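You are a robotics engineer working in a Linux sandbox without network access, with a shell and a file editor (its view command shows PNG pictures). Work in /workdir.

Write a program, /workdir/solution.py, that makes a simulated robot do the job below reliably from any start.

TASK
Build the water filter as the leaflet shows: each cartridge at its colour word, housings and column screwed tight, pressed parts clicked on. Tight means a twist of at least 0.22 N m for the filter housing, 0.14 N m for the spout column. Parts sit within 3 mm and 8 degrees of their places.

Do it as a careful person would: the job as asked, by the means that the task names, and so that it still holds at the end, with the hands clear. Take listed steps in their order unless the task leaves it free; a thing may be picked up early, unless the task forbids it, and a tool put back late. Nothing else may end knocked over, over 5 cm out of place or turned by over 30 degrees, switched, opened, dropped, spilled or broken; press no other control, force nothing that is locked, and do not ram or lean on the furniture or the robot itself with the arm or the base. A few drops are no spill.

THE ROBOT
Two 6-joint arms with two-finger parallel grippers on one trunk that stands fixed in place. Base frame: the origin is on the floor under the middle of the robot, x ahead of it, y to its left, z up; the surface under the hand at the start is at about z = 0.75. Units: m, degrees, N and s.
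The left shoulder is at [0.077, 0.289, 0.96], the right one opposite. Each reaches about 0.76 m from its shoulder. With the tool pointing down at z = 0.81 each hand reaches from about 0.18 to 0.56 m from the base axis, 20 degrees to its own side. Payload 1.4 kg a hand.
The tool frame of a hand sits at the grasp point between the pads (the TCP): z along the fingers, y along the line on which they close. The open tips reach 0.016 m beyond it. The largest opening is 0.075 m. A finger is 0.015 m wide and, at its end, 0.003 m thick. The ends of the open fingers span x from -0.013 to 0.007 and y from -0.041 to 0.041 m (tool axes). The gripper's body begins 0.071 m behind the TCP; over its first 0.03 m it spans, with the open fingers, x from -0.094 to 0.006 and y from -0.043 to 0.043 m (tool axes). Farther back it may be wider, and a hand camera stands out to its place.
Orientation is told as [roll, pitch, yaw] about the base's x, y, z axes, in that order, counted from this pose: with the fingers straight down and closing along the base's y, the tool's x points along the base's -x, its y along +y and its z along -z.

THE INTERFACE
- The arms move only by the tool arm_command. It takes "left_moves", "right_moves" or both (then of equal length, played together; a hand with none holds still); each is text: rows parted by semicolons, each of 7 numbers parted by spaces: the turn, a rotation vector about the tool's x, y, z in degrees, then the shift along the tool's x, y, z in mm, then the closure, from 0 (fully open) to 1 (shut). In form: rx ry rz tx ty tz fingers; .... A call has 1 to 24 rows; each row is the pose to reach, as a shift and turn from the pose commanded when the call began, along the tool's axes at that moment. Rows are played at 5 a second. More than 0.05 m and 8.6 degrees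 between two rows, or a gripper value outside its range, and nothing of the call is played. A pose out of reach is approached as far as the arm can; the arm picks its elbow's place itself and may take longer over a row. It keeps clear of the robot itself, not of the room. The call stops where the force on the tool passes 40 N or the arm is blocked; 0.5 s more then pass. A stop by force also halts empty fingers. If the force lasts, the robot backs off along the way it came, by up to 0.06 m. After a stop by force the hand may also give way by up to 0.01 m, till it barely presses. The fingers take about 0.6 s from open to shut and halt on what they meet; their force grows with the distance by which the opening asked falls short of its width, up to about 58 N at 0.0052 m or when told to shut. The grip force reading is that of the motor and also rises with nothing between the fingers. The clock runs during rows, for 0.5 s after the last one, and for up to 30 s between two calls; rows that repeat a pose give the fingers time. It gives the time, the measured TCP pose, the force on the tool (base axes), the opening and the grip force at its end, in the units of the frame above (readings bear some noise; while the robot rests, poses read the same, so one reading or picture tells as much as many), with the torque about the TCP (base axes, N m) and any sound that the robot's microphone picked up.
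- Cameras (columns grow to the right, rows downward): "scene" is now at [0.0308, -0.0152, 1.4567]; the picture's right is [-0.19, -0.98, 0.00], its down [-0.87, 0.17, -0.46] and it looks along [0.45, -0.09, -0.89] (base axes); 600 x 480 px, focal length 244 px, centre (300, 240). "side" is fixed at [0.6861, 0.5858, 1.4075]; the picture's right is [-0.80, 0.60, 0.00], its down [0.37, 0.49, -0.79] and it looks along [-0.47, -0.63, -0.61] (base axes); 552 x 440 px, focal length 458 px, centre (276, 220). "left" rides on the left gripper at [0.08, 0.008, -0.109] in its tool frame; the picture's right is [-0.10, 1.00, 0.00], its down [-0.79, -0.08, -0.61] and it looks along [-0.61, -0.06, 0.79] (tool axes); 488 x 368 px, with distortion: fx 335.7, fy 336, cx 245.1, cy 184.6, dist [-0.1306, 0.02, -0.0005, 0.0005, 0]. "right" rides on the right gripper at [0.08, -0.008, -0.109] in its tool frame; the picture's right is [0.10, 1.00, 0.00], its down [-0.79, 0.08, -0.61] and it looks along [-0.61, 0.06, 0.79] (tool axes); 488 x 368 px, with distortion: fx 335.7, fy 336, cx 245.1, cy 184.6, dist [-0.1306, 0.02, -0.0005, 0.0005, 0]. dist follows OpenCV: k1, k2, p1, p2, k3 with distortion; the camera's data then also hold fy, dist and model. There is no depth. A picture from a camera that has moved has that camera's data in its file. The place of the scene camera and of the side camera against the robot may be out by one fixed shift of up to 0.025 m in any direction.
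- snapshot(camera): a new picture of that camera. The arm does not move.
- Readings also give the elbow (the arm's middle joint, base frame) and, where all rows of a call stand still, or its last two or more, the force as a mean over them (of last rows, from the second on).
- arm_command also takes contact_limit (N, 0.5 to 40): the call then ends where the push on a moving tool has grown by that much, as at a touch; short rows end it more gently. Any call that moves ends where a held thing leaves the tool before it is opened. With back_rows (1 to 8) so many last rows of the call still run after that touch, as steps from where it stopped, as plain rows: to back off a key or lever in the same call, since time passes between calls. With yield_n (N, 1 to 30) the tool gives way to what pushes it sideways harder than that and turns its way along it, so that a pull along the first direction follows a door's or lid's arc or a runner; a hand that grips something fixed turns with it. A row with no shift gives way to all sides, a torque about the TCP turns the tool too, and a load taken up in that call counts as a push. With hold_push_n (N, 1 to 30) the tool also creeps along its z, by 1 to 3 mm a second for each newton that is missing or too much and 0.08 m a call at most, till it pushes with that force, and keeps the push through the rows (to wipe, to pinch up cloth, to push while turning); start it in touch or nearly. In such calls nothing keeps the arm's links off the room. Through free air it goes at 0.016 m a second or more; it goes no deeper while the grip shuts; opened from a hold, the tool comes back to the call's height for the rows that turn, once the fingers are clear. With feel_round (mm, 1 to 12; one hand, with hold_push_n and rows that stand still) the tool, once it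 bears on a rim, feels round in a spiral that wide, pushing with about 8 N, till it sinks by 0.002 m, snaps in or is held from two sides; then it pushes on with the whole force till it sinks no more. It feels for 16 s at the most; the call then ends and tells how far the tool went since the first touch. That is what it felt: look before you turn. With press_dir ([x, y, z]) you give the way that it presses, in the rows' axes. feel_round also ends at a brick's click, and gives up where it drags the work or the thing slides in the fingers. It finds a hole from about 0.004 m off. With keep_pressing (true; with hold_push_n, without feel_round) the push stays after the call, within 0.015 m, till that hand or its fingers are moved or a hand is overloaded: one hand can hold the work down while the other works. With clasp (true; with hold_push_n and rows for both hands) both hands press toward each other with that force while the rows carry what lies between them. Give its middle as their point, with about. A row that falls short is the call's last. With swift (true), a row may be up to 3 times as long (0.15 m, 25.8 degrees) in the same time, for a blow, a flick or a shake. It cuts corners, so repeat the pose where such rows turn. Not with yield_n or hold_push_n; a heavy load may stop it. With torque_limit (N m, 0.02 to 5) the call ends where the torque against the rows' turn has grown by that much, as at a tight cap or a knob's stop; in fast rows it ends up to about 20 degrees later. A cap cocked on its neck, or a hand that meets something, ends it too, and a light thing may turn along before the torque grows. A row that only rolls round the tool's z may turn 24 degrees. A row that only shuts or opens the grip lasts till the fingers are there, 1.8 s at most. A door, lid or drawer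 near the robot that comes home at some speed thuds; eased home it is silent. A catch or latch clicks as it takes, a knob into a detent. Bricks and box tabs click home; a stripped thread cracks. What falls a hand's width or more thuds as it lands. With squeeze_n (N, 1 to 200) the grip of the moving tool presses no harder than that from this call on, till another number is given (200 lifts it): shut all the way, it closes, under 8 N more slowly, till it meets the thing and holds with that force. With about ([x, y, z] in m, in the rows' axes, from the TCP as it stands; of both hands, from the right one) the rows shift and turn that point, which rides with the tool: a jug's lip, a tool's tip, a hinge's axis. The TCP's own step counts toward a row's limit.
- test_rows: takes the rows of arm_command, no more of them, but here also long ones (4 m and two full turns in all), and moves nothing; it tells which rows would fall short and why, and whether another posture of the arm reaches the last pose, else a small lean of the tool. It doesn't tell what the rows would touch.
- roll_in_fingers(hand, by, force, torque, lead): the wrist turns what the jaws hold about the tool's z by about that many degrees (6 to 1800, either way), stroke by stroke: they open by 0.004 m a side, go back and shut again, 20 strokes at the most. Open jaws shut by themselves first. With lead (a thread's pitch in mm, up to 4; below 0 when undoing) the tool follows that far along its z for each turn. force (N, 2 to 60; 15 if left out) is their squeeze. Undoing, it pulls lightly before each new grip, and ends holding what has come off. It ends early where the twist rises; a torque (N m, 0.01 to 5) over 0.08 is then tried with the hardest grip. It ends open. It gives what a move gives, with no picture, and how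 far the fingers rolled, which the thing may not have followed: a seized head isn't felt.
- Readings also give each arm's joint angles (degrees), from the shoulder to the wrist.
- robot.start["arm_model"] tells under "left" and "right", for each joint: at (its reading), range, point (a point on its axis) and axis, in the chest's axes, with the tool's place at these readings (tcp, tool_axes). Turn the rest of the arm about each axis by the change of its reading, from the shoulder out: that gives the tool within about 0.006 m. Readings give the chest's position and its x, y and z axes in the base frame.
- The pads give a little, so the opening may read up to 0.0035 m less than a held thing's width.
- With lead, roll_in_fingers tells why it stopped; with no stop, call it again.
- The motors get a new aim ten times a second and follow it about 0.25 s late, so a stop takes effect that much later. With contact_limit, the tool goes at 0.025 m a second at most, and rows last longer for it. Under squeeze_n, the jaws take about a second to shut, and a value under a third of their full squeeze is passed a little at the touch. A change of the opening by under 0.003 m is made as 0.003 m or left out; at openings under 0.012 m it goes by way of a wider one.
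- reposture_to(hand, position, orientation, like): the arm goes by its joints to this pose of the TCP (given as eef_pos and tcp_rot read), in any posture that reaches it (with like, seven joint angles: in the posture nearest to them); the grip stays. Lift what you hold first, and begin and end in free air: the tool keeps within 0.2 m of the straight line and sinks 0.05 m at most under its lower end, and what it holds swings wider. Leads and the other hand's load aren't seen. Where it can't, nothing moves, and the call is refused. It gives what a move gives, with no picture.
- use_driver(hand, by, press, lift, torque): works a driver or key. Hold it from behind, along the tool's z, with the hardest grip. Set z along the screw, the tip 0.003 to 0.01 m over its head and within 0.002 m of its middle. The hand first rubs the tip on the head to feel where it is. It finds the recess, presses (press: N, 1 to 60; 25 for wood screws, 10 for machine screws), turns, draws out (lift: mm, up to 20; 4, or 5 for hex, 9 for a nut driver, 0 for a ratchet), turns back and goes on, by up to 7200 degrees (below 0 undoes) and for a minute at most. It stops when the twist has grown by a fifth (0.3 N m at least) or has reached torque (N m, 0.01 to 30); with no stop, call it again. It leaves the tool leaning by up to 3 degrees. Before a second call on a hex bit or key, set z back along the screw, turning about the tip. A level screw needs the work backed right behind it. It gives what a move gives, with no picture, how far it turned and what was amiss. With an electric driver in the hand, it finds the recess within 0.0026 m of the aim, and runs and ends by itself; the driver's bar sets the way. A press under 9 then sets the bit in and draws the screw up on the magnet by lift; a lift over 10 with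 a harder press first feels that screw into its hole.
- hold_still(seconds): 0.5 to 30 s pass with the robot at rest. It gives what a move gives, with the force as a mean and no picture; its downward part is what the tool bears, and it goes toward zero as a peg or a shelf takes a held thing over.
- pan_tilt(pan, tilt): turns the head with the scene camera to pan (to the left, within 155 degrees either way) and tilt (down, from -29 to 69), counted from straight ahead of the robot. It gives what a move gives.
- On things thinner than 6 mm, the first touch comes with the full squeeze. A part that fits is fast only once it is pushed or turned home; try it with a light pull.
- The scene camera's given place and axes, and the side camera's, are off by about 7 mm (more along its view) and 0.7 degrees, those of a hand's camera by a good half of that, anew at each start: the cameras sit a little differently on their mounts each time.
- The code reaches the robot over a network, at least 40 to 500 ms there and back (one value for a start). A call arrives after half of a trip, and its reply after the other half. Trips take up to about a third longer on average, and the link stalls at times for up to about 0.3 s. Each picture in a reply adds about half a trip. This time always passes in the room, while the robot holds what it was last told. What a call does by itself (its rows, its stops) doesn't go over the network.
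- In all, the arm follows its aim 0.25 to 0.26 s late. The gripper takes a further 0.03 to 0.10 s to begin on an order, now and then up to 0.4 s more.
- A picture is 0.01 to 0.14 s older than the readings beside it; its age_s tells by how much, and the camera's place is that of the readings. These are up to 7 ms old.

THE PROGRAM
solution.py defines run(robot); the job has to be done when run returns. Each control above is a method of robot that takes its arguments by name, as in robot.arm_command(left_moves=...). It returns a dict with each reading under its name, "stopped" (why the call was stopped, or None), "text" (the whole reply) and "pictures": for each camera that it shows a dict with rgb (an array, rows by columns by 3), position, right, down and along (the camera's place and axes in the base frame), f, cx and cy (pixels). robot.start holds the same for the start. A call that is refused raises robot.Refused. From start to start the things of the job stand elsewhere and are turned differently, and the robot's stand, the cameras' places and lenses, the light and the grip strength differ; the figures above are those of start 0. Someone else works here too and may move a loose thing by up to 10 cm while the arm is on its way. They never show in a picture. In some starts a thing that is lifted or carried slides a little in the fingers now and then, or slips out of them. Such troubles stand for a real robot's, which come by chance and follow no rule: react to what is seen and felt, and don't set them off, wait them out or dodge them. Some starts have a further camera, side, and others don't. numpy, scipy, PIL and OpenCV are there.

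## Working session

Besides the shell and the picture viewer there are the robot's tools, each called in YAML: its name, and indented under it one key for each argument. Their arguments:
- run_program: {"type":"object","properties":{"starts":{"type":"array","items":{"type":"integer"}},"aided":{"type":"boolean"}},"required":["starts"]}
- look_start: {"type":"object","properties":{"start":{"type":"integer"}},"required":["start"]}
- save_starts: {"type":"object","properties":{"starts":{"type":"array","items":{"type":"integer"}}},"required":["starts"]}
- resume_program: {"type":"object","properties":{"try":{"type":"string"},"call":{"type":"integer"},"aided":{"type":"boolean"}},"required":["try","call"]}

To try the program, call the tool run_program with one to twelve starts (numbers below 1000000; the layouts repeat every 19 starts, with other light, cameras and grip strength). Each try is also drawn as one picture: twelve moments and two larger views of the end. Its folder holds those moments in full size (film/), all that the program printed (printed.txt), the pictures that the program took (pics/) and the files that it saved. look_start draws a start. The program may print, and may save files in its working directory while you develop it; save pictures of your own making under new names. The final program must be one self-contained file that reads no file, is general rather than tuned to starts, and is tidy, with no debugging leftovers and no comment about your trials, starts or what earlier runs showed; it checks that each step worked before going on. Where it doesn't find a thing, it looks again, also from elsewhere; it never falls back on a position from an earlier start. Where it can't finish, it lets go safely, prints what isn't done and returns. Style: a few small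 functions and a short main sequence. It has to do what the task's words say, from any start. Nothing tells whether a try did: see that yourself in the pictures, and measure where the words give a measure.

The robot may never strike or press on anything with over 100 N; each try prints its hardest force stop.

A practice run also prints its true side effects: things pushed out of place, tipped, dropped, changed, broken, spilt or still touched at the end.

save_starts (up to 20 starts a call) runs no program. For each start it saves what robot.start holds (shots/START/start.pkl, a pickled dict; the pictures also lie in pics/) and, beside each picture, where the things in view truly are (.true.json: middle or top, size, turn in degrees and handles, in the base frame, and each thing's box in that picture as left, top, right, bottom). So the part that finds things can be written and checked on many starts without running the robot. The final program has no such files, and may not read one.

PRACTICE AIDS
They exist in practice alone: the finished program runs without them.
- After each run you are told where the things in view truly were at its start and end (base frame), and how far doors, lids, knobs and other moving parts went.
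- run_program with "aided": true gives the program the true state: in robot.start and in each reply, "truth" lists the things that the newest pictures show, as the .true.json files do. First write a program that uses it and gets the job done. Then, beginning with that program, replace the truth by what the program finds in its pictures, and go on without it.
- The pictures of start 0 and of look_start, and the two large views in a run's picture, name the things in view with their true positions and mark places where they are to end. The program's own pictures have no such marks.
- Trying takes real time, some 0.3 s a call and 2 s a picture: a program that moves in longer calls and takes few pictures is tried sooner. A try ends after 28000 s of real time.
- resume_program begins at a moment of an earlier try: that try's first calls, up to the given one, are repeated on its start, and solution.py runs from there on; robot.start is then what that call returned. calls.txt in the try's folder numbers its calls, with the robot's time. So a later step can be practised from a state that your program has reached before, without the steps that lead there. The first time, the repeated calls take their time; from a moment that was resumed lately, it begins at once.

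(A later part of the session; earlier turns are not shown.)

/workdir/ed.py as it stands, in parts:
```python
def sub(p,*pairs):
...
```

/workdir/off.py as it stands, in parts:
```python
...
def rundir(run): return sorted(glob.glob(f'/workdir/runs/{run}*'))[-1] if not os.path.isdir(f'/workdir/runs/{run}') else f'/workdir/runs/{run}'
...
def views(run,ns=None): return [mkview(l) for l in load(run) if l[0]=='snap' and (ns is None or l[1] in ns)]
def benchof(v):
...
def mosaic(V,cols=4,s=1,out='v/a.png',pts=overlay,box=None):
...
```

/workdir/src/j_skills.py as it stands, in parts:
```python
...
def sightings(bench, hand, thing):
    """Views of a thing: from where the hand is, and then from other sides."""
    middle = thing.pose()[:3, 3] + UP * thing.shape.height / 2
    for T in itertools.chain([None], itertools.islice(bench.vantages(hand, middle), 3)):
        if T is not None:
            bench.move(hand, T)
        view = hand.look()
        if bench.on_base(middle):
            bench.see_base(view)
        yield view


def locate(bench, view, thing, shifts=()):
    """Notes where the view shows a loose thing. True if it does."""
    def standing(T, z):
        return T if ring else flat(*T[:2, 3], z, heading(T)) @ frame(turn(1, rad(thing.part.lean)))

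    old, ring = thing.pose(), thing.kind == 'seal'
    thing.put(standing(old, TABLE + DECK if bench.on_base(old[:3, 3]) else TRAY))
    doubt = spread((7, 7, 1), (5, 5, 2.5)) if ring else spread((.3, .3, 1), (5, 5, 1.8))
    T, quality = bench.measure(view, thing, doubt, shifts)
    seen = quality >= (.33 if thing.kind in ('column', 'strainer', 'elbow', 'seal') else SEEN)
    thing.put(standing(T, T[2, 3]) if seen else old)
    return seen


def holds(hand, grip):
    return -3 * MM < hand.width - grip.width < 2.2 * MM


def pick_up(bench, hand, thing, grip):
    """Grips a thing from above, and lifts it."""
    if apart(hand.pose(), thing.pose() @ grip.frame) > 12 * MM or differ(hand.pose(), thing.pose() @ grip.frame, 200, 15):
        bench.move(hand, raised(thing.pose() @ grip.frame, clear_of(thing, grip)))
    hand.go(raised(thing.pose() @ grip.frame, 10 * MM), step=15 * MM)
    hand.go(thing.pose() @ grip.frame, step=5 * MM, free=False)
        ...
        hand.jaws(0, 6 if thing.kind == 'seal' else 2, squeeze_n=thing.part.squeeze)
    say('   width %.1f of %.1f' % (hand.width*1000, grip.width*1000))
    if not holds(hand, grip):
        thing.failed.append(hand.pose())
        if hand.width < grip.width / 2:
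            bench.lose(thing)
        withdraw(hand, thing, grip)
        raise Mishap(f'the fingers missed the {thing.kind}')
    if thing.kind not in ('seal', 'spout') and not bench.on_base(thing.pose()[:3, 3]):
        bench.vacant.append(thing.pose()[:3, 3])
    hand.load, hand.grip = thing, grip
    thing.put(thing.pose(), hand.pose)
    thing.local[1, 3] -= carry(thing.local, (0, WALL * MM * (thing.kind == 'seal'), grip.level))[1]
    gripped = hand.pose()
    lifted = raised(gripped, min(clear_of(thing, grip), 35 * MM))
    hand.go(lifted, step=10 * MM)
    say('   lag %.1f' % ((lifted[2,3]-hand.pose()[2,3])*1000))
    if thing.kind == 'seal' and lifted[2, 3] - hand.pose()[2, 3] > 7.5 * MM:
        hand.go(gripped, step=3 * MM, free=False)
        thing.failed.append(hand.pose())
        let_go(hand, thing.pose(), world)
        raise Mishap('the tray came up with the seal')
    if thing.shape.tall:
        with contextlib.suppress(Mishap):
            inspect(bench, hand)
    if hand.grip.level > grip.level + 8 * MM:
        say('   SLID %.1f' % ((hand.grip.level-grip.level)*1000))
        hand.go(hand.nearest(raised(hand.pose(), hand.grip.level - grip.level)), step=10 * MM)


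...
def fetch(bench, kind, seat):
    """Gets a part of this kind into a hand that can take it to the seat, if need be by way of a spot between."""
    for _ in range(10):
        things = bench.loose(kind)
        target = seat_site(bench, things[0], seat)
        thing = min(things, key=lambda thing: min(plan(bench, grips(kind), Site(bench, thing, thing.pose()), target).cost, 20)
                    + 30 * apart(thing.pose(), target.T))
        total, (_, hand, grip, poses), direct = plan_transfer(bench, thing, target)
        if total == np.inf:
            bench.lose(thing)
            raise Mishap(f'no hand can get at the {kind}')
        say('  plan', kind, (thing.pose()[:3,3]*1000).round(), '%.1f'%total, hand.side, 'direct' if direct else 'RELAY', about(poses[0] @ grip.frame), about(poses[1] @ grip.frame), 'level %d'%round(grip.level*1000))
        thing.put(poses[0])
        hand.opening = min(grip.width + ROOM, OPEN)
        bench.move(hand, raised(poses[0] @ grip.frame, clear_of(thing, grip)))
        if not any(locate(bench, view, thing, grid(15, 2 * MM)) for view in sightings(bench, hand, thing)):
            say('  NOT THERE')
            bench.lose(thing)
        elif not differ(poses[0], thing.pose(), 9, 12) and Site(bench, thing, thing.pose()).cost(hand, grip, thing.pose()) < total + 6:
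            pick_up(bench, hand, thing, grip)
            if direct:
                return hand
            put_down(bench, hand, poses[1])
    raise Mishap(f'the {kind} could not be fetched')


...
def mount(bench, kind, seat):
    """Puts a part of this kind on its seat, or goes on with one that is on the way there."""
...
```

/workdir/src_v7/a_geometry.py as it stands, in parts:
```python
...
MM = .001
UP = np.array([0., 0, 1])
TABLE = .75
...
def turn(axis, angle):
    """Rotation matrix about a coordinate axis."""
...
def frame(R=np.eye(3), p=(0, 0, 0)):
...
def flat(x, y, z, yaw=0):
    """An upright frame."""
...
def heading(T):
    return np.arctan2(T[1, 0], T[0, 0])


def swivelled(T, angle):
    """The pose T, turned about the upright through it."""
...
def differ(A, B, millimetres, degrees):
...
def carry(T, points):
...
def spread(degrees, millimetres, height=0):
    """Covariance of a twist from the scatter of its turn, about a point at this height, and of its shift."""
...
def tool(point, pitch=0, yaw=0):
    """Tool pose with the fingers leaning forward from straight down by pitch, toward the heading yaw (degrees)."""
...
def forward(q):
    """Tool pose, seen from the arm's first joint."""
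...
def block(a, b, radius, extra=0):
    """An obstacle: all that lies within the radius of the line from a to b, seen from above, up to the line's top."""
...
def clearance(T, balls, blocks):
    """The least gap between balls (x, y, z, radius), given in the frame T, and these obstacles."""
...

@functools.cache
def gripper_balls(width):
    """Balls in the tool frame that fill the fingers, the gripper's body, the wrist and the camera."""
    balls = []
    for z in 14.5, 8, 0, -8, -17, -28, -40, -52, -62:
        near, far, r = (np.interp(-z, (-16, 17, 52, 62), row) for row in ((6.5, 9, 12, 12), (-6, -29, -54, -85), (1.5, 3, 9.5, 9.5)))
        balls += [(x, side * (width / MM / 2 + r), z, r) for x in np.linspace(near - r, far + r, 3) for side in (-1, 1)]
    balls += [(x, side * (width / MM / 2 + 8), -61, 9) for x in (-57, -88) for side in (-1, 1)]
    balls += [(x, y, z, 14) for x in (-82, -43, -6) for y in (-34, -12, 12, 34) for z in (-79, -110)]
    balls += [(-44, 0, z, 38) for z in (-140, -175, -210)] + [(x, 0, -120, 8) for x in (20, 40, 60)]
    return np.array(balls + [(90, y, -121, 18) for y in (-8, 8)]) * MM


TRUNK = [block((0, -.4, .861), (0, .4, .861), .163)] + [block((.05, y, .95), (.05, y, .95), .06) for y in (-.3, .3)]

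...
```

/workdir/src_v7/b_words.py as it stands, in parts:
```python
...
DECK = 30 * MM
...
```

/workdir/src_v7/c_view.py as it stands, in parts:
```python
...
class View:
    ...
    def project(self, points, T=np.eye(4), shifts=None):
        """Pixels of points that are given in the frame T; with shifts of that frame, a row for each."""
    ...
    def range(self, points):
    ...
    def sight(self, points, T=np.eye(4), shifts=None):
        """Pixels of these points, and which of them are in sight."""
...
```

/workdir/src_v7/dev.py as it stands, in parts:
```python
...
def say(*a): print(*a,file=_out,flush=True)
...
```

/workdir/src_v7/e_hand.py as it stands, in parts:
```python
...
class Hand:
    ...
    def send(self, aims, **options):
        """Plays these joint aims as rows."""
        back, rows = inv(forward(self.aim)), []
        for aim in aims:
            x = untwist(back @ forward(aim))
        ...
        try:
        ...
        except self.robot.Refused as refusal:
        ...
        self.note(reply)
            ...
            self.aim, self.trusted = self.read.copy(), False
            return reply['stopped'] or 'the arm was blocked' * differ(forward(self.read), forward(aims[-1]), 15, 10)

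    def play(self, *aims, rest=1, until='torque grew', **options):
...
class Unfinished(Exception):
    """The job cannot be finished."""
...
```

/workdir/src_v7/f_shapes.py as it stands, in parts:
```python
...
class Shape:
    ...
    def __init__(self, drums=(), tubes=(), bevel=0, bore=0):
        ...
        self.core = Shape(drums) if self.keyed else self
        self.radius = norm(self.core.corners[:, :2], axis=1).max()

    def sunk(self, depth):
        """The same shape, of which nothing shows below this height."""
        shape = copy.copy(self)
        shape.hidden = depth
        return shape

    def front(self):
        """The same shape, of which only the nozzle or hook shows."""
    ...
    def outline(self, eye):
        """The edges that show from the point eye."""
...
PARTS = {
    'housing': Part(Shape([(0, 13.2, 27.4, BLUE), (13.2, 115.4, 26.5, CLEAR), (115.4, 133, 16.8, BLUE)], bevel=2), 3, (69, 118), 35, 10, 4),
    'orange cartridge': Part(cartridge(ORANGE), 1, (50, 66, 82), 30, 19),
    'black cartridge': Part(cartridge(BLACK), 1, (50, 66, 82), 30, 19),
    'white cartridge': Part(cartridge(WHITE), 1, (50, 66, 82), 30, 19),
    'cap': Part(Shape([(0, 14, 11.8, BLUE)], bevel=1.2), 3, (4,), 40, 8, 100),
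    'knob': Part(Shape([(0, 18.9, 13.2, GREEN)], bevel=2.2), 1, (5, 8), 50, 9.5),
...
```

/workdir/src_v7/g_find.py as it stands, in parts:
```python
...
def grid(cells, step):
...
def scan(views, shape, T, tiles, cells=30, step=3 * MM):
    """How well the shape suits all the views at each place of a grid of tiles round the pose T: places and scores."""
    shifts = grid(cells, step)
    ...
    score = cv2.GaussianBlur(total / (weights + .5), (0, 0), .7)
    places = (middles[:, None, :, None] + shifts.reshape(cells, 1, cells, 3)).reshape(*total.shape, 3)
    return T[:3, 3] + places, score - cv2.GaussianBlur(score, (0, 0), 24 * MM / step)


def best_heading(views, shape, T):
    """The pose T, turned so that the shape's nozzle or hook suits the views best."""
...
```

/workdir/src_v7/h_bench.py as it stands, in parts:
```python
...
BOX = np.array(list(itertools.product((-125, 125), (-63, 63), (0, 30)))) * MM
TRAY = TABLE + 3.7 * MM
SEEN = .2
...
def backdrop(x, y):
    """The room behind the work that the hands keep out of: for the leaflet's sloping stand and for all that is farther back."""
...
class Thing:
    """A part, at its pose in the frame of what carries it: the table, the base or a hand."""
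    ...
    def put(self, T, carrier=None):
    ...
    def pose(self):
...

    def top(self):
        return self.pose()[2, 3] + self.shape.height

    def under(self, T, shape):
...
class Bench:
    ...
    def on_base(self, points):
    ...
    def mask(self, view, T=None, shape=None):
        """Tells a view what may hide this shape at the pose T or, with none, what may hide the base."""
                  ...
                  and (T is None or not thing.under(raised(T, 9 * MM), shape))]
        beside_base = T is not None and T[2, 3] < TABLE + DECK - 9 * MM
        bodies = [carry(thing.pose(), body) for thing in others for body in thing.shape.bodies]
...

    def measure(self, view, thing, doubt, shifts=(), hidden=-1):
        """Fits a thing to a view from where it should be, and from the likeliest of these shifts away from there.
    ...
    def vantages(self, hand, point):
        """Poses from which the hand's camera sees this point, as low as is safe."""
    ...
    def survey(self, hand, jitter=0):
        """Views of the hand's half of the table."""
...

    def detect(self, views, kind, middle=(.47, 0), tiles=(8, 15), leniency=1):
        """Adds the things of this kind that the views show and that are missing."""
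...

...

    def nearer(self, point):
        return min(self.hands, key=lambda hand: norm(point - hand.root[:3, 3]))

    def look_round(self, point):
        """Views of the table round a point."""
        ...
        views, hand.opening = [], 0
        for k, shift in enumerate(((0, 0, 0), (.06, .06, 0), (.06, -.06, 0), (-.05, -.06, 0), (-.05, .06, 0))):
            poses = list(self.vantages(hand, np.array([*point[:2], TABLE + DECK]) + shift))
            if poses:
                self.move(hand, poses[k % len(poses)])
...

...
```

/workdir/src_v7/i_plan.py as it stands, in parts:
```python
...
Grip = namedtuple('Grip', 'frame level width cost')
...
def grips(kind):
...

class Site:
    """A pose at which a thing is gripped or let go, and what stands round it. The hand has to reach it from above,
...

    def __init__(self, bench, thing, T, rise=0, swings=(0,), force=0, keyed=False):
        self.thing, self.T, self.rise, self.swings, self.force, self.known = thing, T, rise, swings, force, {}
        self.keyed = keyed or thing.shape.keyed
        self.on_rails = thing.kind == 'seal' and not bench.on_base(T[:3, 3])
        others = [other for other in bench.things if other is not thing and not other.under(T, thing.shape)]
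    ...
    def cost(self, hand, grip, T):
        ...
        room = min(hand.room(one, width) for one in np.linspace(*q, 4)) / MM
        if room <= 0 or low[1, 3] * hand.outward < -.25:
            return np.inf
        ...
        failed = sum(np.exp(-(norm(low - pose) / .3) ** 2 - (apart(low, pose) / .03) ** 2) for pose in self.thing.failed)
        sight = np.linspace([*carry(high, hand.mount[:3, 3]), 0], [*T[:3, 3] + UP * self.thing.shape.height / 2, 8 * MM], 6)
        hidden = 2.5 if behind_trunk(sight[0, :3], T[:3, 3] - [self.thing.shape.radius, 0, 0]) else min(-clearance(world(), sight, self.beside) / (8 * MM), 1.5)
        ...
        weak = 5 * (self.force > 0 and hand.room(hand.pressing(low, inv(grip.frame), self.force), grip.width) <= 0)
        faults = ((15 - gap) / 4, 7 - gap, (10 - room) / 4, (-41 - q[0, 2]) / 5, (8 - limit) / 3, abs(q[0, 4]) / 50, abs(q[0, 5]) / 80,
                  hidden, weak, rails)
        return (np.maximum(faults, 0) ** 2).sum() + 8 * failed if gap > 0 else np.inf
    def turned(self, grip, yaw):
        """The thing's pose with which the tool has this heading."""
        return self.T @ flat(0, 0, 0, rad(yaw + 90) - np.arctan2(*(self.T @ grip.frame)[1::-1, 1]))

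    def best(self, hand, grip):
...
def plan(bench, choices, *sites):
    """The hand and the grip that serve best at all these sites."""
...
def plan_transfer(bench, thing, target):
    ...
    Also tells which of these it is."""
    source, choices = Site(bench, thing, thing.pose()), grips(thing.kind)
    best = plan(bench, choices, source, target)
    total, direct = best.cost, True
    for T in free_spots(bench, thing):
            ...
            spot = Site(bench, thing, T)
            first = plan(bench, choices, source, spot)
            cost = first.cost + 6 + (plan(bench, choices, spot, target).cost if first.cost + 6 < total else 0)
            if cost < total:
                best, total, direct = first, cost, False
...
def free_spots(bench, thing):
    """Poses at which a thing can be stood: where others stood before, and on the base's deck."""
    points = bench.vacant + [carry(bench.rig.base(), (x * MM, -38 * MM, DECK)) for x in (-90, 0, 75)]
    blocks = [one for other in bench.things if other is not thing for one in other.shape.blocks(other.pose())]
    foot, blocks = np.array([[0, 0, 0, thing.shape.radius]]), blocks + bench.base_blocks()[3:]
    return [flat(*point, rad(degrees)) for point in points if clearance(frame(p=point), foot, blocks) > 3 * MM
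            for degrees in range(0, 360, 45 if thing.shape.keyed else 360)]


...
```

```bash
cd /workdir && cat ed.py && cat > e1.py <<'EOF'
from ed import sub
sub('e_', """            return reply['stopped'] or 'the arm was blocked' * differ(forward(self.read), forward(aims[-1]), 15, 10)
""", """            blocked = differ(forward(self.read), forward(aims[-1]), 15, 10)
            return reply['stopped'] or ('the arm was blocked' if blocked else None)
""")
sub('a_', "    return np.arctan2(T[1, 0], T[0, 0])\n", "    return np.arctan2(-T[0, 1], T[1, 1])\n")
sub('f_', "3, (4,), 40, 8, 100)", "3, (4,), 25, 8, 100)",
"""        self.radius = norm(self.core.corners[:, :2], axis=1).max()
""", """        self.radius = norm(self.core.corners[:, :2], axis=1).max()
        self.slender = not tubes and self.height > 2.5 * self.radius

    def postures(self, point):
        \"\"\"The poses in which the shape may rest with its middle over this point: standing and, if it is slender, lying.\"\"\"
        count = int(np.pi * self.height / (6 * MM)) | 1 if self.slender else 0
        lying = frame(turn(1, np.pi / 2), (-self.height / 2, 0, self.radius))
        return [flat(*point)] + [flat(*point, 2 * np.pi * k / count) @ lying for k in range(count)]
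""")
sub('g_', '''round the pose T: places and scores."""''', '''round the pose T: shifts and scores."""''',
"""    places = (middles[:, None, :, None] + shifts.reshape(cells, 1, cells, 3)).reshape(*total.shape, 3)
    return T[:3, 3] + places, score""", """    shifts = (middles[:, None, :, None] + shifts.reshape(cells, 1, cells, 3)).reshape(*total.shape, 3)
    return shifts, score""")
sub('h_', """    def top(self):
        return self.pose()[2, 3] + self.shape.height
""", """    def middle(self):
        return carry(self.pose(), UP * self.shape.height / 2)

    def top(self):
        return carry(self.pose(), self.shape.corners)[:, 2].max()

    def lies(self):
        return self.pose()[2, 2] < .5
""",
"beside_base = T is not None and T[2, 3] < TABLE + DECK - 9 * MM", "beside_base = T is not None and carry(T, shape.corners)[:, 2].min() < TABLE + DECK - 12 * MM")
s=open('src/h_bench.py').read()
a=s.index("    def detect(self"); b=s.index("    def nearer(self")
s=s[:a]+'''    def candidates(self, views, shape, middle, tiles, fallen):
        """Things of this shape that the views seem to show, with their scores. One that may have fallen is also sought
        lying, and on the base's deck."""
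        bodies, base = [carry(thing.pose(), thing.shape.corners) for thing in self.things], self.rig.base()
        floors = [((*middle, TRAY if shape.drums else TRAY + 5 * MM), tiles, False), ((*base[:2, 3], TABLE + DECK), (3, 3), True)]
        for point, tiles, on_deck in floors[:1 + fallen]:
            for view in views:
                view.pose = self.rig.tool(view.hand.side, view.q) @ self.rig.mount(view.hand)
                view.mask(bodies + [carry(base, BOX)] * (not on_deck))
            for k, T in enumerate(shape.postures(point)[:None if fallen else 1]):
                shifts, scores = scan(views, shape.core, T, tiles)
                peaks = (scores == cv2.dilate(scores, np.ones((3, 3)))) & (scores > .08) & (self.on_base(point + shifts) == on_deck)
                for shift, score in zip(shifts[peaks], scores[peaks]):
                    yield score * (.8 if k else 1) * (.8 if on_deck else 1), frame(p=shift) @ T

    def detect(self, views, kind, middle=(.47, 0), tiles=(8, 15), leniency=1):
        """Adds the things of this kind that the views show and that are missing."""
        def worth(score, thing):
            return score * .6 ** sum(not differ(swivelled(phantom.pose(), 0), thing.pose(), 15, 360) for phantom in phantoms)

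        def in_the_way(other, thing):
            room = max(other.shape.radius + shape.radius - 8 * MM, 15 * MM)
            return (other.kind == kind or not other.mounted) and norm((other.middle() - thing.middle())[:2]) < room

        shape, phantoms = PARTS[kind].shape, [phantom for phantom in self.phantoms if phantom.kind == kind]
        least = .14 if kind in ('housing', 'orange cartridge', 'cap', 'knob', 'limiter') else .26
        found = [(score, Thing(kind, T)) for score, T in self.candidates(views, shape, middle, tiles, bool(phantoms))]
        for score, thing in sorted(found, key=lambda one: -worth(*one)):
            if self.missing(kind) and worth(score, thing) > least * leniency and not any(in_the_way(other, thing) for other in self.things):
                if shape.keyed:
                    thing.put(best_heading([view for view in views if view.sight(thing.middle()[None])[1][0]], shape, thing.pose()))
                thing.failed = [pose for phantom in phantoms for pose in phantom.failed]
                self.things.append(thing)
                say('  found', kind, '%.2f'%score, (thing.middle()*1000).round(), round(np.degrees(heading(thing.pose()))), 'LYING' if thing.lies() else '')
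        if self.missing(kind): say('  MISSING', kind)

    def missing(self, kind):
        return sum(thing.kind == kind for thing in self.things) < PARTS[kind].count

    @contextlib.contextmanager
    def wary_of(self, thing):
        """Meanwhile keeps the hands above wherever this thing may have got to."""
        top = [*thing.middle()[:2], TRAY + thing.shape.height]
        self.backdrop.append(block(top, top, .15))
        try:
            yield
        finally:
            self.backdrop.pop()

    def loose(self, kind):
        """The things of this kind that are yet to be mounted. With none at hand it looks for them, ever more widely."""
        def found():
            return [thing for thing in self.things if thing.kind == kind and not thing.mounted]

        for lost in [phantom for phantom in self.phantoms if phantom.kind == kind and self.missing(kind)][-1:]:
            with self.wary_of(lost):
                self.detect(self.look_round(lost.middle()), kind, lost.middle()[:2], (4, 4))
        for jitter, leniency in (15, .9), (-15, .6):
            if not found():
                self.detect([view for hand in self.hands for view in self.survey(hand, jitter)], kind, leniency=leniency)
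        if not found():
            raise Unfinished(f'no {kind} was found')
        return found()

'''+s[b:]
s=s.replace("return score * .6 ** sum(not differ(swivelled(phantom.pose(), 0), thing.pose(), 15, 360) for phantom in phantoms)","return score * .6 ** sum(norm(phantom.middle() - thing.middle()) < 15 * MM for phantom in phantoms)")
open('src/h_bench.py','w').write(s)
sub('h_', """        for k, shift in enumerate(((0, 0, 0), (.06, .06, 0), (.06, -.06, 0), (-.05, -.06, 0), (-.05, .06, 0))):
            poses = list(self.vantages(hand, np.array([*point[:2], TABLE + DECK]) + shift))
""", """        for k, (x, y) in enumerate(point[:2] + [(0, 0), (.06, .06), (.06, -.06), (-.05, -.06), (-.05, .06)]):
            poses = list(self.vantages(hand, np.array([max(x, .2), y, TABLE + DECK])))
""")
EOF
python3 e1.py; cat > t55.py <<'EOF'
from off import *
import sys
run=sys.argv[1]
os.system(f"grep -n -E 'NOT THERE|found|MISSING|MISHAP|^MARK' {rundir(run)}/dev.txt | cut -c1-110 | tail -n +18 | head -{sys.argv[2]}")
EOF
for r in 029_start137 029_start143 029_start135 029_start146; do echo $r; grep -E 'NOT THERE|found|MISSING|MISHAP|^MARK|#[0-9]+ fit' runs/$r/dev.txt | awk '/NOT THERE|MISHAP/{f=1} f' | cut -c1-100 | head -12; done
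```

```text
def sub(p,*pairs):
    import glob
    p=glob.glob('/workdir/src/'+p+'*.py')[0];s=open(p).read()
    for old,new in zip(pairs[::2],pairs[1::2]):
        assert s.count(old)==1,(p,old,s.count(old));s=s.replace(old,new)
    open(p,'w').write(s)
029_start137
  NOT THERE
  found strainer 0.39 [ 353. -276.  754.] 0
    #470 fit strainer  q 0.31 seen 0.92 [-0. -0. -0.] [ 4.1 -5.1 -0.3] z 753.4
    #472 fit strainer  q 0.32 seen 0.88 [ 0. -0. -0.] [-1.4 -3.4  0.1] z 753.8
    #474 fit strainer  q 0.37 seen 1.00 [-0. -0.  0.] [-0.9  3.3 -0.3] z 753.4
    #478 fit strainer  q 0.37 seen 1.00 [-0. -0.  0.] [-0.3 -2.7 -0.4] z 753.3
  MISHAP the fingers missed the strainer
  MISSING strainer 0.23 [ 431.3 -294.9  753.7]
  found strainer 0.31 [ 432. -296.  754.] 0
    #550 fit strainer  q 0.36 seen 1.00 [-0. -0.  0.] [-3.2  6.9 -2. ] z 751.7
    #553 fit strainer  q 0.30 seen 1.00 [-0. -0. -0.] [-0.1 -0.6 -0. ] z 753.7
  MISHAP the fingers missed the strainer
029_start143
  MISHAP the fingers missed the seal
  found seal 0.54 [ 556. -320.  759.] 0
    #105 fit seal  q 0.74 seen 0.94 [-2.4 -4.1  0. ] [-7.8 -2.4  2.3] z 761.0
    #112 fit seal held q 0.49 seen 0.83 [-2.5  6.4 -0.1] [1.7 0.3 2.6] z 816.8
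    #112 fit seal held q 0.68 seen 0.81 [-1.1 10.4 -1.7] [-0.2  0.6  5.8] z 819.9
    #114 fit seal held q 0.72 seen 0.81 [ 0.5  1.3 -0.1] [-0.2  0.2  0.6] z 811.3
    #114 fit seal held q 0.71 seen 0.81 [0.4 1.3 0. ] [-0.2  0.2  0.6] z 811.3
MARK 140 t=295 step 2 seal cpu 49
    #142 fit seal  q 0.65 seen 0.90 [ 3.7 -6.9 -0. ] [  7.2 -11.3  -0.7] z 758.0
    #144 fit seal  q 0.65 seen 0.97 [-0.8 -0.3  0. ] [ 0.5  0.7 -0.6] z 757.4
    #151 fit seal held q 0.70 seen 0.69 [-0.1 -0.6 -0.4] [-0.6 -1.8  1.7] z 814.5
    #151 fit seal held q 0.67 seen 0.74 [ 0.4 -0.7  6.3] [-1.7 -2.9  2.8] z 815.6
029_start135
  MISHAP stopped in row 4 (left hand): the held thing left the tool; the commanded pose is now the m
  MISSING housing 0.02 [548.4 279.5 753.7]
    #387 fit housing  q 0.86 seen 0.58 [ 0.1  0.1 -0. ] [-1.9 -0.7  0.2] z 753.9
    #390 fit housing  q 0.76 seen 0.37 [ 0.  0. -0.] [ 0.4  0.3 -0.3] z 753.4
    #393 fit housing held q 0.65 seen 0.24 [ 0.2  0.9 -0. ] [-1.3  0.7 -0.3] z 784.4
    #393 fit housing held q 0.65 seen 0.24 [0.1 1.9 0. ] [-3.4  0.8 -0.4] z 784.3
    #396 fit housing held q 0.71 seen 0.24 [ 0.   0.2 -0. ] [-1.   0.6 -0.1] z 892.8
    #396 fit housing held q 0.71 seen 0.24 [ 0.   0.7 -0. ] [-2.   1.1 -0.2] z 892.8
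    #396 fit black car  q 0.00 seen 0.00 [ 0.  0. -0.] [0. 0. 0.] z 780.0
    #400 fit housing held q 0.72 seen 0.24 [-0.   0.7 -0. ] [-0.7  0.4  0. ] z 897.6
    #400 fit housing held q 0.72 seen 0.24 [-0.3  0.7  0. ] [-1. -0.  0.] z 897.6
    #400 fit black car  q 0.00 seen 0.00 [0. 0. 0.] [0. 0. 0.] z 780.0
029_start146
  MISHAP the orange cartridge could not be brought to its place
  MISHAP the orange cartridge could not be brought to its place
    #170 fit orange ca held q 0.12 seen 0.73 [ 0.3  1.5 -0. ] [ 0.6 -0.3 -0.9] z 795.0
    #170 fit orange ca held q 0.12 seen 0.73 [ 0.4  1.8 -0. ] [ 0.5 -0.2 -0.9] z 795.0
    #177 fit orange ca  q 0.43 seen 0.74 [-0.   0.1  0. ] [-0.2  2.2 -2.8] z 777.2
    #180 fit orange ca  q 0.49 seen 1.00 [0.1 0.4 0. ] [-1.1 -0.3 -1.7] z 778.3
    #183 fit orange ca held q 0.46 seen 0.70 [0.  0.6 0. ] [-0.1  0.1  0.3] z 801.4
    #183 fit orange ca held q 0.46 seen 0.70 [0.1 0.6 0. ] [-0.2  0.1  0.3] z 801.5
  MISHAP stopped in row 6 (right hand): the held thing left the tool; the commanded pose is now the 
  MISSING orange cartridge 0.08 [614.5  22.9 753.7]
  MISSING orange cartridge 0.06 [510.5  31.5 753.7]
  MISSING orange cartridge 0.07 [531.5  31.5 753.7]
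```

```bash
cd /workdir && cat > e2.py <<'EOF'
from ed import sub
s=open('src/j_skills.py').read()
a=s.index("def locate("); b=s.index("def holds(")
s=s[:a]+'''def locate(bench, view, thing, shifts=()):
    """Notes where the view shows a loose thing. True if it does. In a search, a poor fit is tried in other postures too."""
    def settled(T, z):
        return T if ring or T[2, 2] < .5 else flat(*T[:2, 3], z, heading(T)) @ frame(turn(1, rad(thing.part.lean)))

    def measured(T):
        thing.put(T)
        doubt = (spread((7, 7, 1), (5, 5, 2.5)) if ring else spread((6, 3, .1), (2.5, 5, 5), shape.height / 2) if thing.lies()
                 else spread((.3, .3, 1), (5, 5, 1.8)))
        return bench.measure(view, thing, doubt, shifts)

    old, shape, ring = thing.pose(), thing.shape, thing.kind == 'seal'
    floor = np.r_[thing.middle()[:2], TABLE + DECK if bench.on_base(thing.middle()) else TRAY]
    others = [T for T in shape.postures(floor) if not shape.tall or thing.lies() and not differ(old, T, 25, 10)]
    T, quality = measured(settled(old, floor[2]))
    if shape.slender and len(shifts) and quality < .5:
        T, quality = max([(T, quality), *map(measured, others)], key=lambda found: found[1] + .12 * (found[0] is T))
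    seen = quality >= (.33 if thing.kind in ('column', 'strainer', 'elbow', 'seal') else SEEN)
    thing.put(settled(T, T[2, 3]) if seen else old)
    return seen


'''+s[b:]
open('src/j_skills.py','w').write(s)
sub('j_', "    middle = thing.pose()[:3, 3] + UP * thing.shape.height / 2\n", "    middle = thing.middle()\n",
"if thing.kind not in ('seal', 'spout') and not bench.on_base(thing.pose()[:3, 3]):", "if thing.kind not in ('seal', 'spout') and not thing.lies() and not bench.on_base(thing.middle()):",
"""    if thing.shape.tall:
        with contextlib.suppress(Mishap):""", """    if thing.shape.tall and not thing.lies():
        with contextlib.suppress(Mishap):""",
"""        if not any(locate(bench, view, thing, grid(15, 2 * MM)) for view in sightings(bench, hand, thing)):
""", """        with bench.wary_of(thing):
            seen = any(locate(bench, view, thing, grid(15, 2 * MM)) for view in sightings(bench, hand, thing))
        if not seen:
""")
sub('i_', """class Site:""", '''@functools.cache
def righting_grips(kind):
    """Grips on a lying part, from over its top end, that also serve to stand it."""
    shape, found = PARTS[kind].shape, []
    along, pose = .58 * shape.height, shape.postures((0, 0, 0))[1]
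    width = 2 * next(radius for _, high, radius, _ in shape.drums if high > along)
    for pitch, turn in [(pitch, 0) for pitch in (-36, -31, -26, -20)] + [(pitch, 180) for pitch in (34, 41, 48, 55)]:
        height = max(shape.radius - 2 * MM, (6 * np.cos(rad(pitch)) + 6.5 * abs(np.sin(rad(pitch)))) * MM)
        T = tool((along - shape.height / 2, 0, height), pitch, turn) @ frame(p=(0, 0, -10 * MM))
        found.append(Grip(inv(pose) @ T, along - 9 * MM, width, 0))
    return found


class Site:''',
"        self.keyed = keyed or thing.shape.keyed\n", "        self.keyed = keyed or thing.shape.keyed or T[2, 2] < .5\n",
"        if room <= 0 or low", "        if room <= -5 or low",
"[*T[:3, 3] + UP * self.thing.shape.height / 2, 8 * MM]", "[*carry(T, UP * self.thing.shape.height / 2), 8 * MM]",
"(10 - room) / 4, (-41 - q[0, 2]) / 5, (8 - limit) / 3, abs(q[0, 4]) / 50, abs(q[0, 5]) / 80,\n                  hidden, weak, rails)",
"(10 - room) / 4, -room, (-41 - q[0, 2]) / 5, (-48 - q[1, 2]) / 2.5, (8 - limit) / 3,\n                  abs(q[0, 4]) / 50, abs(q[0, 5]) / 80, hidden, weak, rails)",
"""        return self.T @ flat(0, 0, 0, rad(yaw + 90) - np.arctan2(*(self.T @ grip.frame)[1::-1, 1]))
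""", """        angle = rad(yaw) - heading(self.T @ grip.frame)
        return self.T @ flat(0, 0, 0, angle) if self.thing.kind == 'seal' else swivelled(self.T, angle)
""",
"""    source, choices = Site(bench, thing, thing.pose()), grips(thing.kind)
    best = plan(bench, choices, source, target)
""", """    source, choices = Site(bench, thing, thing.pose()), grips(thing.kind)
    best = plan(bench, [] if thing.lies() else choices, source, target)
""",
"""            first = plan(bench, choices, source, spot)
            cost = first.cost + 6 + (plan(bench, choices, spot, target).cost if first.cost + 6 < total else 0)
""", """            first = plan(bench, righting_grips(thing.kind) if thing.lies() else choices, source, spot)
            cost = first.cost + 6 + (plan(bench, choices, spot, target).cost if first.cost + 6 < total else 0)
""",
'''    """Poses at which a thing can be stood: where others stood before, and on the base's deck."""
''', '''    """Poses at which a thing can be stood: where others stood before, and on the base's deck. One that lies
    need not be brought quite upright, as it then drops onto its foot."""
''',
"""    return [flat(*point, rad(degrees)) for point in points if clearance(frame(p=point), foot, blocks) > 3 * MM
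            for degrees in range(0, 360, 45 if thing.shape.keyed else 360)]
""", """    slants = [0] if not thing.lies() else (-4, 4) if thing.shape.tall else (-14, 14)
    return [flat(*point, rad(degrees)) @ frame(turn(1, rad(slant))) for point in points if clearance(frame(p=point), foot, blocks) > 3 * MM
            for degrees in range(0, 360, 45 if thing.shape.keyed else 360) for slant in slants]
""")
EOF
python3 e2.py; cat p3.py | head -40; cat > t56.py <<'EOF'
from off import *
import off
def test(run,a,b,kind):
    V=views(run,range(a,b+1));bn=benchof(V[0])
    lost=[t for t in bn.things if t.kind==kind and not t.mounted]
    tr=[t for v in V for t in v.truth if kind.split()[0] in t['name'] and (len(kind.split())<2 or 'cartr' in t['name'])]
    print(run,[v.n for v in V],len(lost),{(t['name'],tuple(t['centre']),t['yaw'],t['tilt']) for t in tr})
    return V,bn
if __name__=='__main__':
  for run,a,b,kind in (('029_start137',448,469,'strainer'),('029_start137',482,549,'strainer'),('029_start143',544,600,'limiter'),('029_start135',360,385,'housing'),('029_start146',184,215,'orange cartridge')):
    V,bn=test(run,a,b,kind)
    print([ (v.n,sum(k==kind for k,_,_ in v.things)) for v in V])
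EOF
python3 t56.py
```

```text
from off import *
NAME={'filter housing':'housing','mineral cartridge':'orange cartridge','carbon cartridge':'black cartridge','sediment cartridge':'white cartridge','cartridge cap':'cap','flow limiter':'limiter','housing seal':'seal','inlet elbow':'elbow'}
class Fake:
    def __init__(s,st): s.start=st
def layout(s):
    T={}
    for f in glob.glob(f'shots/{s}/pics/*.true.json'):
        for t in json.load(open(f))['things']: T[(t['name'],tuple(t['centre']))]=t
    b=Bench(Fake(pickle.load(open(f'shots/{s}/start.pkl','rb'))));pass
    for t in T.values():
        if t['name']=='filter base': b.rig.x[48:]=*t['centre'][:2],rad(t['yaw'])
        elif t['name'] in NAME: b.things.append(Thing(NAME[t['name']],flat(*t['centre'][:2],.759 if 'seal' in t['name'] else .754,np.pi)))
    el=[t for t in b.things if t.kind=='elbow'][0];el.local[0,3]+=.007;p=el.local[:3,3]
    for k,d in(('strainer',(-.015,.065)),('knob',(-.011,-.069)),('column',(.1225,-.017)),('spout',(.098,-.141))): b.things.append(Thing(k,flat(p[0]+d[0],p[1]+d[1],.754,np.pi)))
    b.backdrop=backdrop(*b.rig.x[48:50]);return b
if __name__=='__main__':
  for s in map(int,sys.argv[1:]):
    b=layout(s);t0=time.time();out=[]
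    for kind,place in leaflet(b.rig):
        seat=flat(*place+UP*PARTS[kind].seat*MM,-np.pi/2);txt=kind[:3]
        for _ in range(3):
            things=[t for t in b.things if t.kind==kind and not t.mounted];target=seat_site(b,things[0],seat)
            thing=min(things,key=lambda thing:min(plan(b,grips(kind),Site(b,thing,thing.pose()),target).cost,20)+30*apart(thing.pose(),target.T))
            total,(_,hand,grip,poses),direct=plan_transfer(b,thing,target)
            if total==np.inf: txt+=' !!!INF';break
            txt+=' %s%s l%d %s c%.0f'%('' if direct else 'RELAY ',hand.side[0],round(grip.level*1000),about(poses[1]@grip.frame).replace(' ',''),total)
            if kind not in('seal','spout') and not b.on_base(thing.pose()[:3,3]): b.vacant.append(thing.pose()[:3,3])
            thing.put(poses[1])
            if direct: break
        thing.put(b.rig.base()@seat);thing.mounted=True
        if kind in THREADS:
            try: h,g,T,span=plan_strokes(b,thing);txt+=' [%s l%d %s %d]'%(h.side[0],round(g.level*1000),about(T@g.frame).replace(' ',''),span)
            except Mishap: txt+=' [!!!]'
        if kind=='seal':
            c=[plan(b,PINCHES,Site(b,thing,thing.pose()@flat(0,0,0,a),.035,keyed=True)) for a in rad([0,45,90,135])];w=max(c,key=lambda p:p.cost);txt+=' (%.0f %s)'%(w.cost,w.grip and about(w.poses[0]@w.grip.frame)[:3])
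        out.append(txt)
    print('S%d %.0fs'%(s,time.time()-t0),'; '.join(out))
029_start137 [448, 450, 452, 454, 458, 460, 462, 464, 467] 1 {('inlet strainer', (0.358, -0.276, 0.76), -126.0, 90)}
[(448, 1), (450, 1), (452, 1), (454, 1), (458, 0), (460, 0), (462, 0), (464, 0), (467, 0)]
029_start137 [488, 490, 492, 494, 497, 500, 502, 505, 507, 509, 511, 513, 515, 518, 520, 522, 524, 527, 529, 532, 534, 536, 538, 541, 543, 545, 547] 0 {('inlet strainer', (0.436, -0.292, 0.76), -15.0, 90)}
[(488, 0), (490, 0), (492, 0), (494, 0), (497, 0), (500, 0), (502, 0), (505, 0), (507, 0), (509, 0), (511, 0), (513, 0), (515, 0), (518, 0), (520, 0), (522, 0), (524, 0), (527, 0), (529, 0), (532, 0), (534, 0), (536, 0), (538, 0), (541, 0), (543, 0), (545, 0), (547, 0)]
029_start143 [544, 546, 548, 550, 552, 554, 556, 558, 560, 562, 565, 573, 575, 579, 589, 591, 593, 595, 597, 599] 1 {('flow limiter', (0.443, -0.351, 0.76), -67.0, 90), ('flow limiter', (0.437, -0.344, 0.76), -69.0, 90), ('flow limiter', (0.391, -0.343, 0.76), -84.0, 90)}
[(544, 1), (546, 1), (548, 1), (550, 1), (552, 0), (554, 0), (556, 0), (558, 0), (560, 0), (562, 1), (565, 1), (573, 1), (575, 1), (579, 1), (589, 0), (591, 0), (593, 0), (595, 0), (597, 0), (599, 1)]
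029_start135 [361, 364, 367, 370, 377, 379, 381, 383, 385] 3 {('housing seal', (0.517, -0.138, 0.782), 1.0, 0), ('filter housing', (0.653, 0.181, 0.84), 36.0, 1), ('filter housing', (0.627, -0.11, 0.777), -109.0, 90), ('filter housing', (0.521, -0.219, 0.851), -97.0, 0), ('housing seal', (0.514, -0.055, 0.782), 42.0, 0), ('filter housing', (0.527, 0.238, 0.82), -117.0, 0), ('filter housing', (0.658, 0.18, 0.816), 36.0, 0), ('housing seal', (0.521, -0.219, 0.782), -12.0, 0)}
[(361, 3), (364, 3), (367, 3), (370, 3), (377, 2), (379, 2), (381, 2), (383, 2), (385, 2)]
029_start146 [190, 192, 194, 196, 198, 200, 202, 205, 207, 209, 211, 213, 215] 0 set()
[(190, 0), (192, 0), (194, 0), (196, 0), (198, 0), (200, 0), (202, 0), (205, 0), (207, 0), (209, 0), (211, 0), (213, 0), (215, 0)]
```

```bash
cd /workdir && cat > t56.py <<'EOF'
from off import *
import off
def test(run,a,b,kind,middle,tiles=(4,4),ph=None):
    V=views(run,range(a,b+1));bn=benchof(V[0]);
    for v in V: v.hand.mount=v.hand.mount
    tr={(t['name'],tuple(t['centre']),t['yaw'],t['tilt']) for v in V for t in v.truth if t['tilt']>30 or 'mineral' in t['name'] and 'orange' in kind}
    bn.phantoms=[Thing(kind,flat(0,0,1))];t0=time.time()
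    c=sorted(bn.candidates(V,PARTS[kind].shape,middle,tiles,True),key=lambda o:-o[0])
    print(run,len(V),kind,tr,'%.0fs'%(time.time()-t0),len(c))
    shown=[]
    for s,T in c:
        th=Thing(kind,T)
        if len(shown)<6 and sum(norm(th.middle()-p)<.015 for p in shown)<2: shown.append(th.middle());print('   %.2f'%s,th.middle(),round(np.degrees(heading(T))),th.lies())
    bn.detect(V,kind,middle,tiles)
if __name__=='__main__':
    test('029_start137',458,467,'strainer',(.35,-.27))
    test('029_start137',488,497,'strainer',(.35,-.27))
    test('029_start143',552,560,'limiter',(.43,-.35))
    test('029_start135',377,385,'housing',(.62,0.))
    test('029_start146',190,198,'orange cartridge',(.55,0.))
EOF
python3 t56.py
```

```text
029_start137 5 strainer {('inlet strainer', (0.358, -0.276, 0.76), -126.0, 90)} 4s 647
   0.38 [ 0.357 -0.278  0.76 ] -33 True
   0.35 [ 0.354 -0.278  0.763] 0 False
   0.23 [ 0.393 -0.239  0.763] 0 False
   0.21 [ 0.404 -0.084  0.786] 65 True
   0.20 [ 0.398 -0.084  0.79 ] 0 False
   0.20 [ 0.312 -0.293  0.76 ] -98 True
  found strainer 0.38 [ 358. -278.  760.] -33 LYING
029_start137 5 strainer {('inlet strainer', (0.436, -0.292, 0.76), -15.0, 90)} 3s 575
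   0.39 [ 0.432 -0.296  0.76 ] 65 True
   0.38 [ 0.432 -0.293  0.76 ] -98 True
   0.21 [ 0.404 -0.138  0.79 ] 0 False
   0.20 [ 0.435 -0.185  0.76 ] 0 True
   0.20 [ 0.462 -0.188  0.76 ] -98 True
   0.19 [ 0.465 -0.185  0.76 ] 0 True
  found strainer 0.39 [ 432. -296.  760.] 65 LYING
029_start143 5 limiter {('flow limiter', (0.437, -0.344, 0.76), -69.0, 90)} 2s 96
   0.39 [ 0.438 -0.345  0.76 ] -164 True
   0.38 [ 0.434 -0.345  0.76 ] 33 True
   0.18 [ 0.413 -0.264  0.76 ] -98 True
   0.18 [ 0.407 -0.264  0.76 ] -98 True
   0.18 [ 0.425 -0.264  0.76 ] -98 True
   0.16 [ 0.479 -0.264  0.76 ] -98 True
  found limiter 0.39 [ 438. -346.  760.] -164 LYING
029_start135 5 housing {('filter housing', (0.627, -0.11, 0.777), -109.0, 90)} 16s 134
   0.22 [ 0.616 -0.085  0.781] 157 True
   0.20 [ 0.616 -0.085  0.781] 162 True
   0.19 [ 0.733 -0.137  0.781] -16 True
   0.18 [ 0.706 -0.154  0.781] -47 True
   0.17 [ 0.73  -0.14   0.781] -21 True
   0.17 [ 0.706 -0.146  0.781] -42 True
  found housing 0.22 [616. -85. 781.] 157 LYING
029_start146 5 orange cartridge {('mineral cartridge', (0.509, -0.002, 0.834), -108.0, 0)} 21s 74
   0.27 [ 0.508 -0.004  0.834] 0 False
   0.10 [0.633 0.028 0.808] 0 False
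   0.09 [0.636 0.043 0.808] 0 False
   0.09 [ 0.541 -0.028  0.799] -152 True
   0.09 [ 0.541 -0.028  0.799] -145 True
   0.09 [0.538 0.005 0.799] 13 True
  found orange cartridge 0.27 [508.  -4. 834.] 0 
```

```bash
cd /workdir && cat runs/029*/dev.txt | grep '  found' | awk '{k=$2; s=$3; if($3=="cartridge"){s=$4}; n[k]++; t[k]+=s; if(!(k in m)||s<m[k])m[k]=s} END{for(k in n) print k, n[k], t[k]/n[k], m[k]}'; cat > t57.py <<'EOF'
from off import *
V=views('029_start135',range(377,386));sh=PARTS['housing'].shape
T=min(sh.postures((.616,-.085,TRAY))[1:],key=lambda T:abs(heading(T)-rad(157)))
mosaic(V,3,1,pts=lambda v:[(v.project(sh.outline(carry(inv(T),v.pose[:3,3]))[0],T),(255,0,255))])
EOF
python3 t57.py
```

```text
column 12 0.473333 0.37
orange 12 0.426667 0.32
limiter 17 0.389412 0.09
cap 37 0.452973 0.26
strainer 18 0.44 0.20
white 12 0.398333 0.31
spout 12 0.394167 0.30
knob 12 0.494167 0.44
elbow 12 0.505 0.37
seal 38 0.459211 0.29
black 12 0.4975 0.43
housing 36 0.4275 0.31
```

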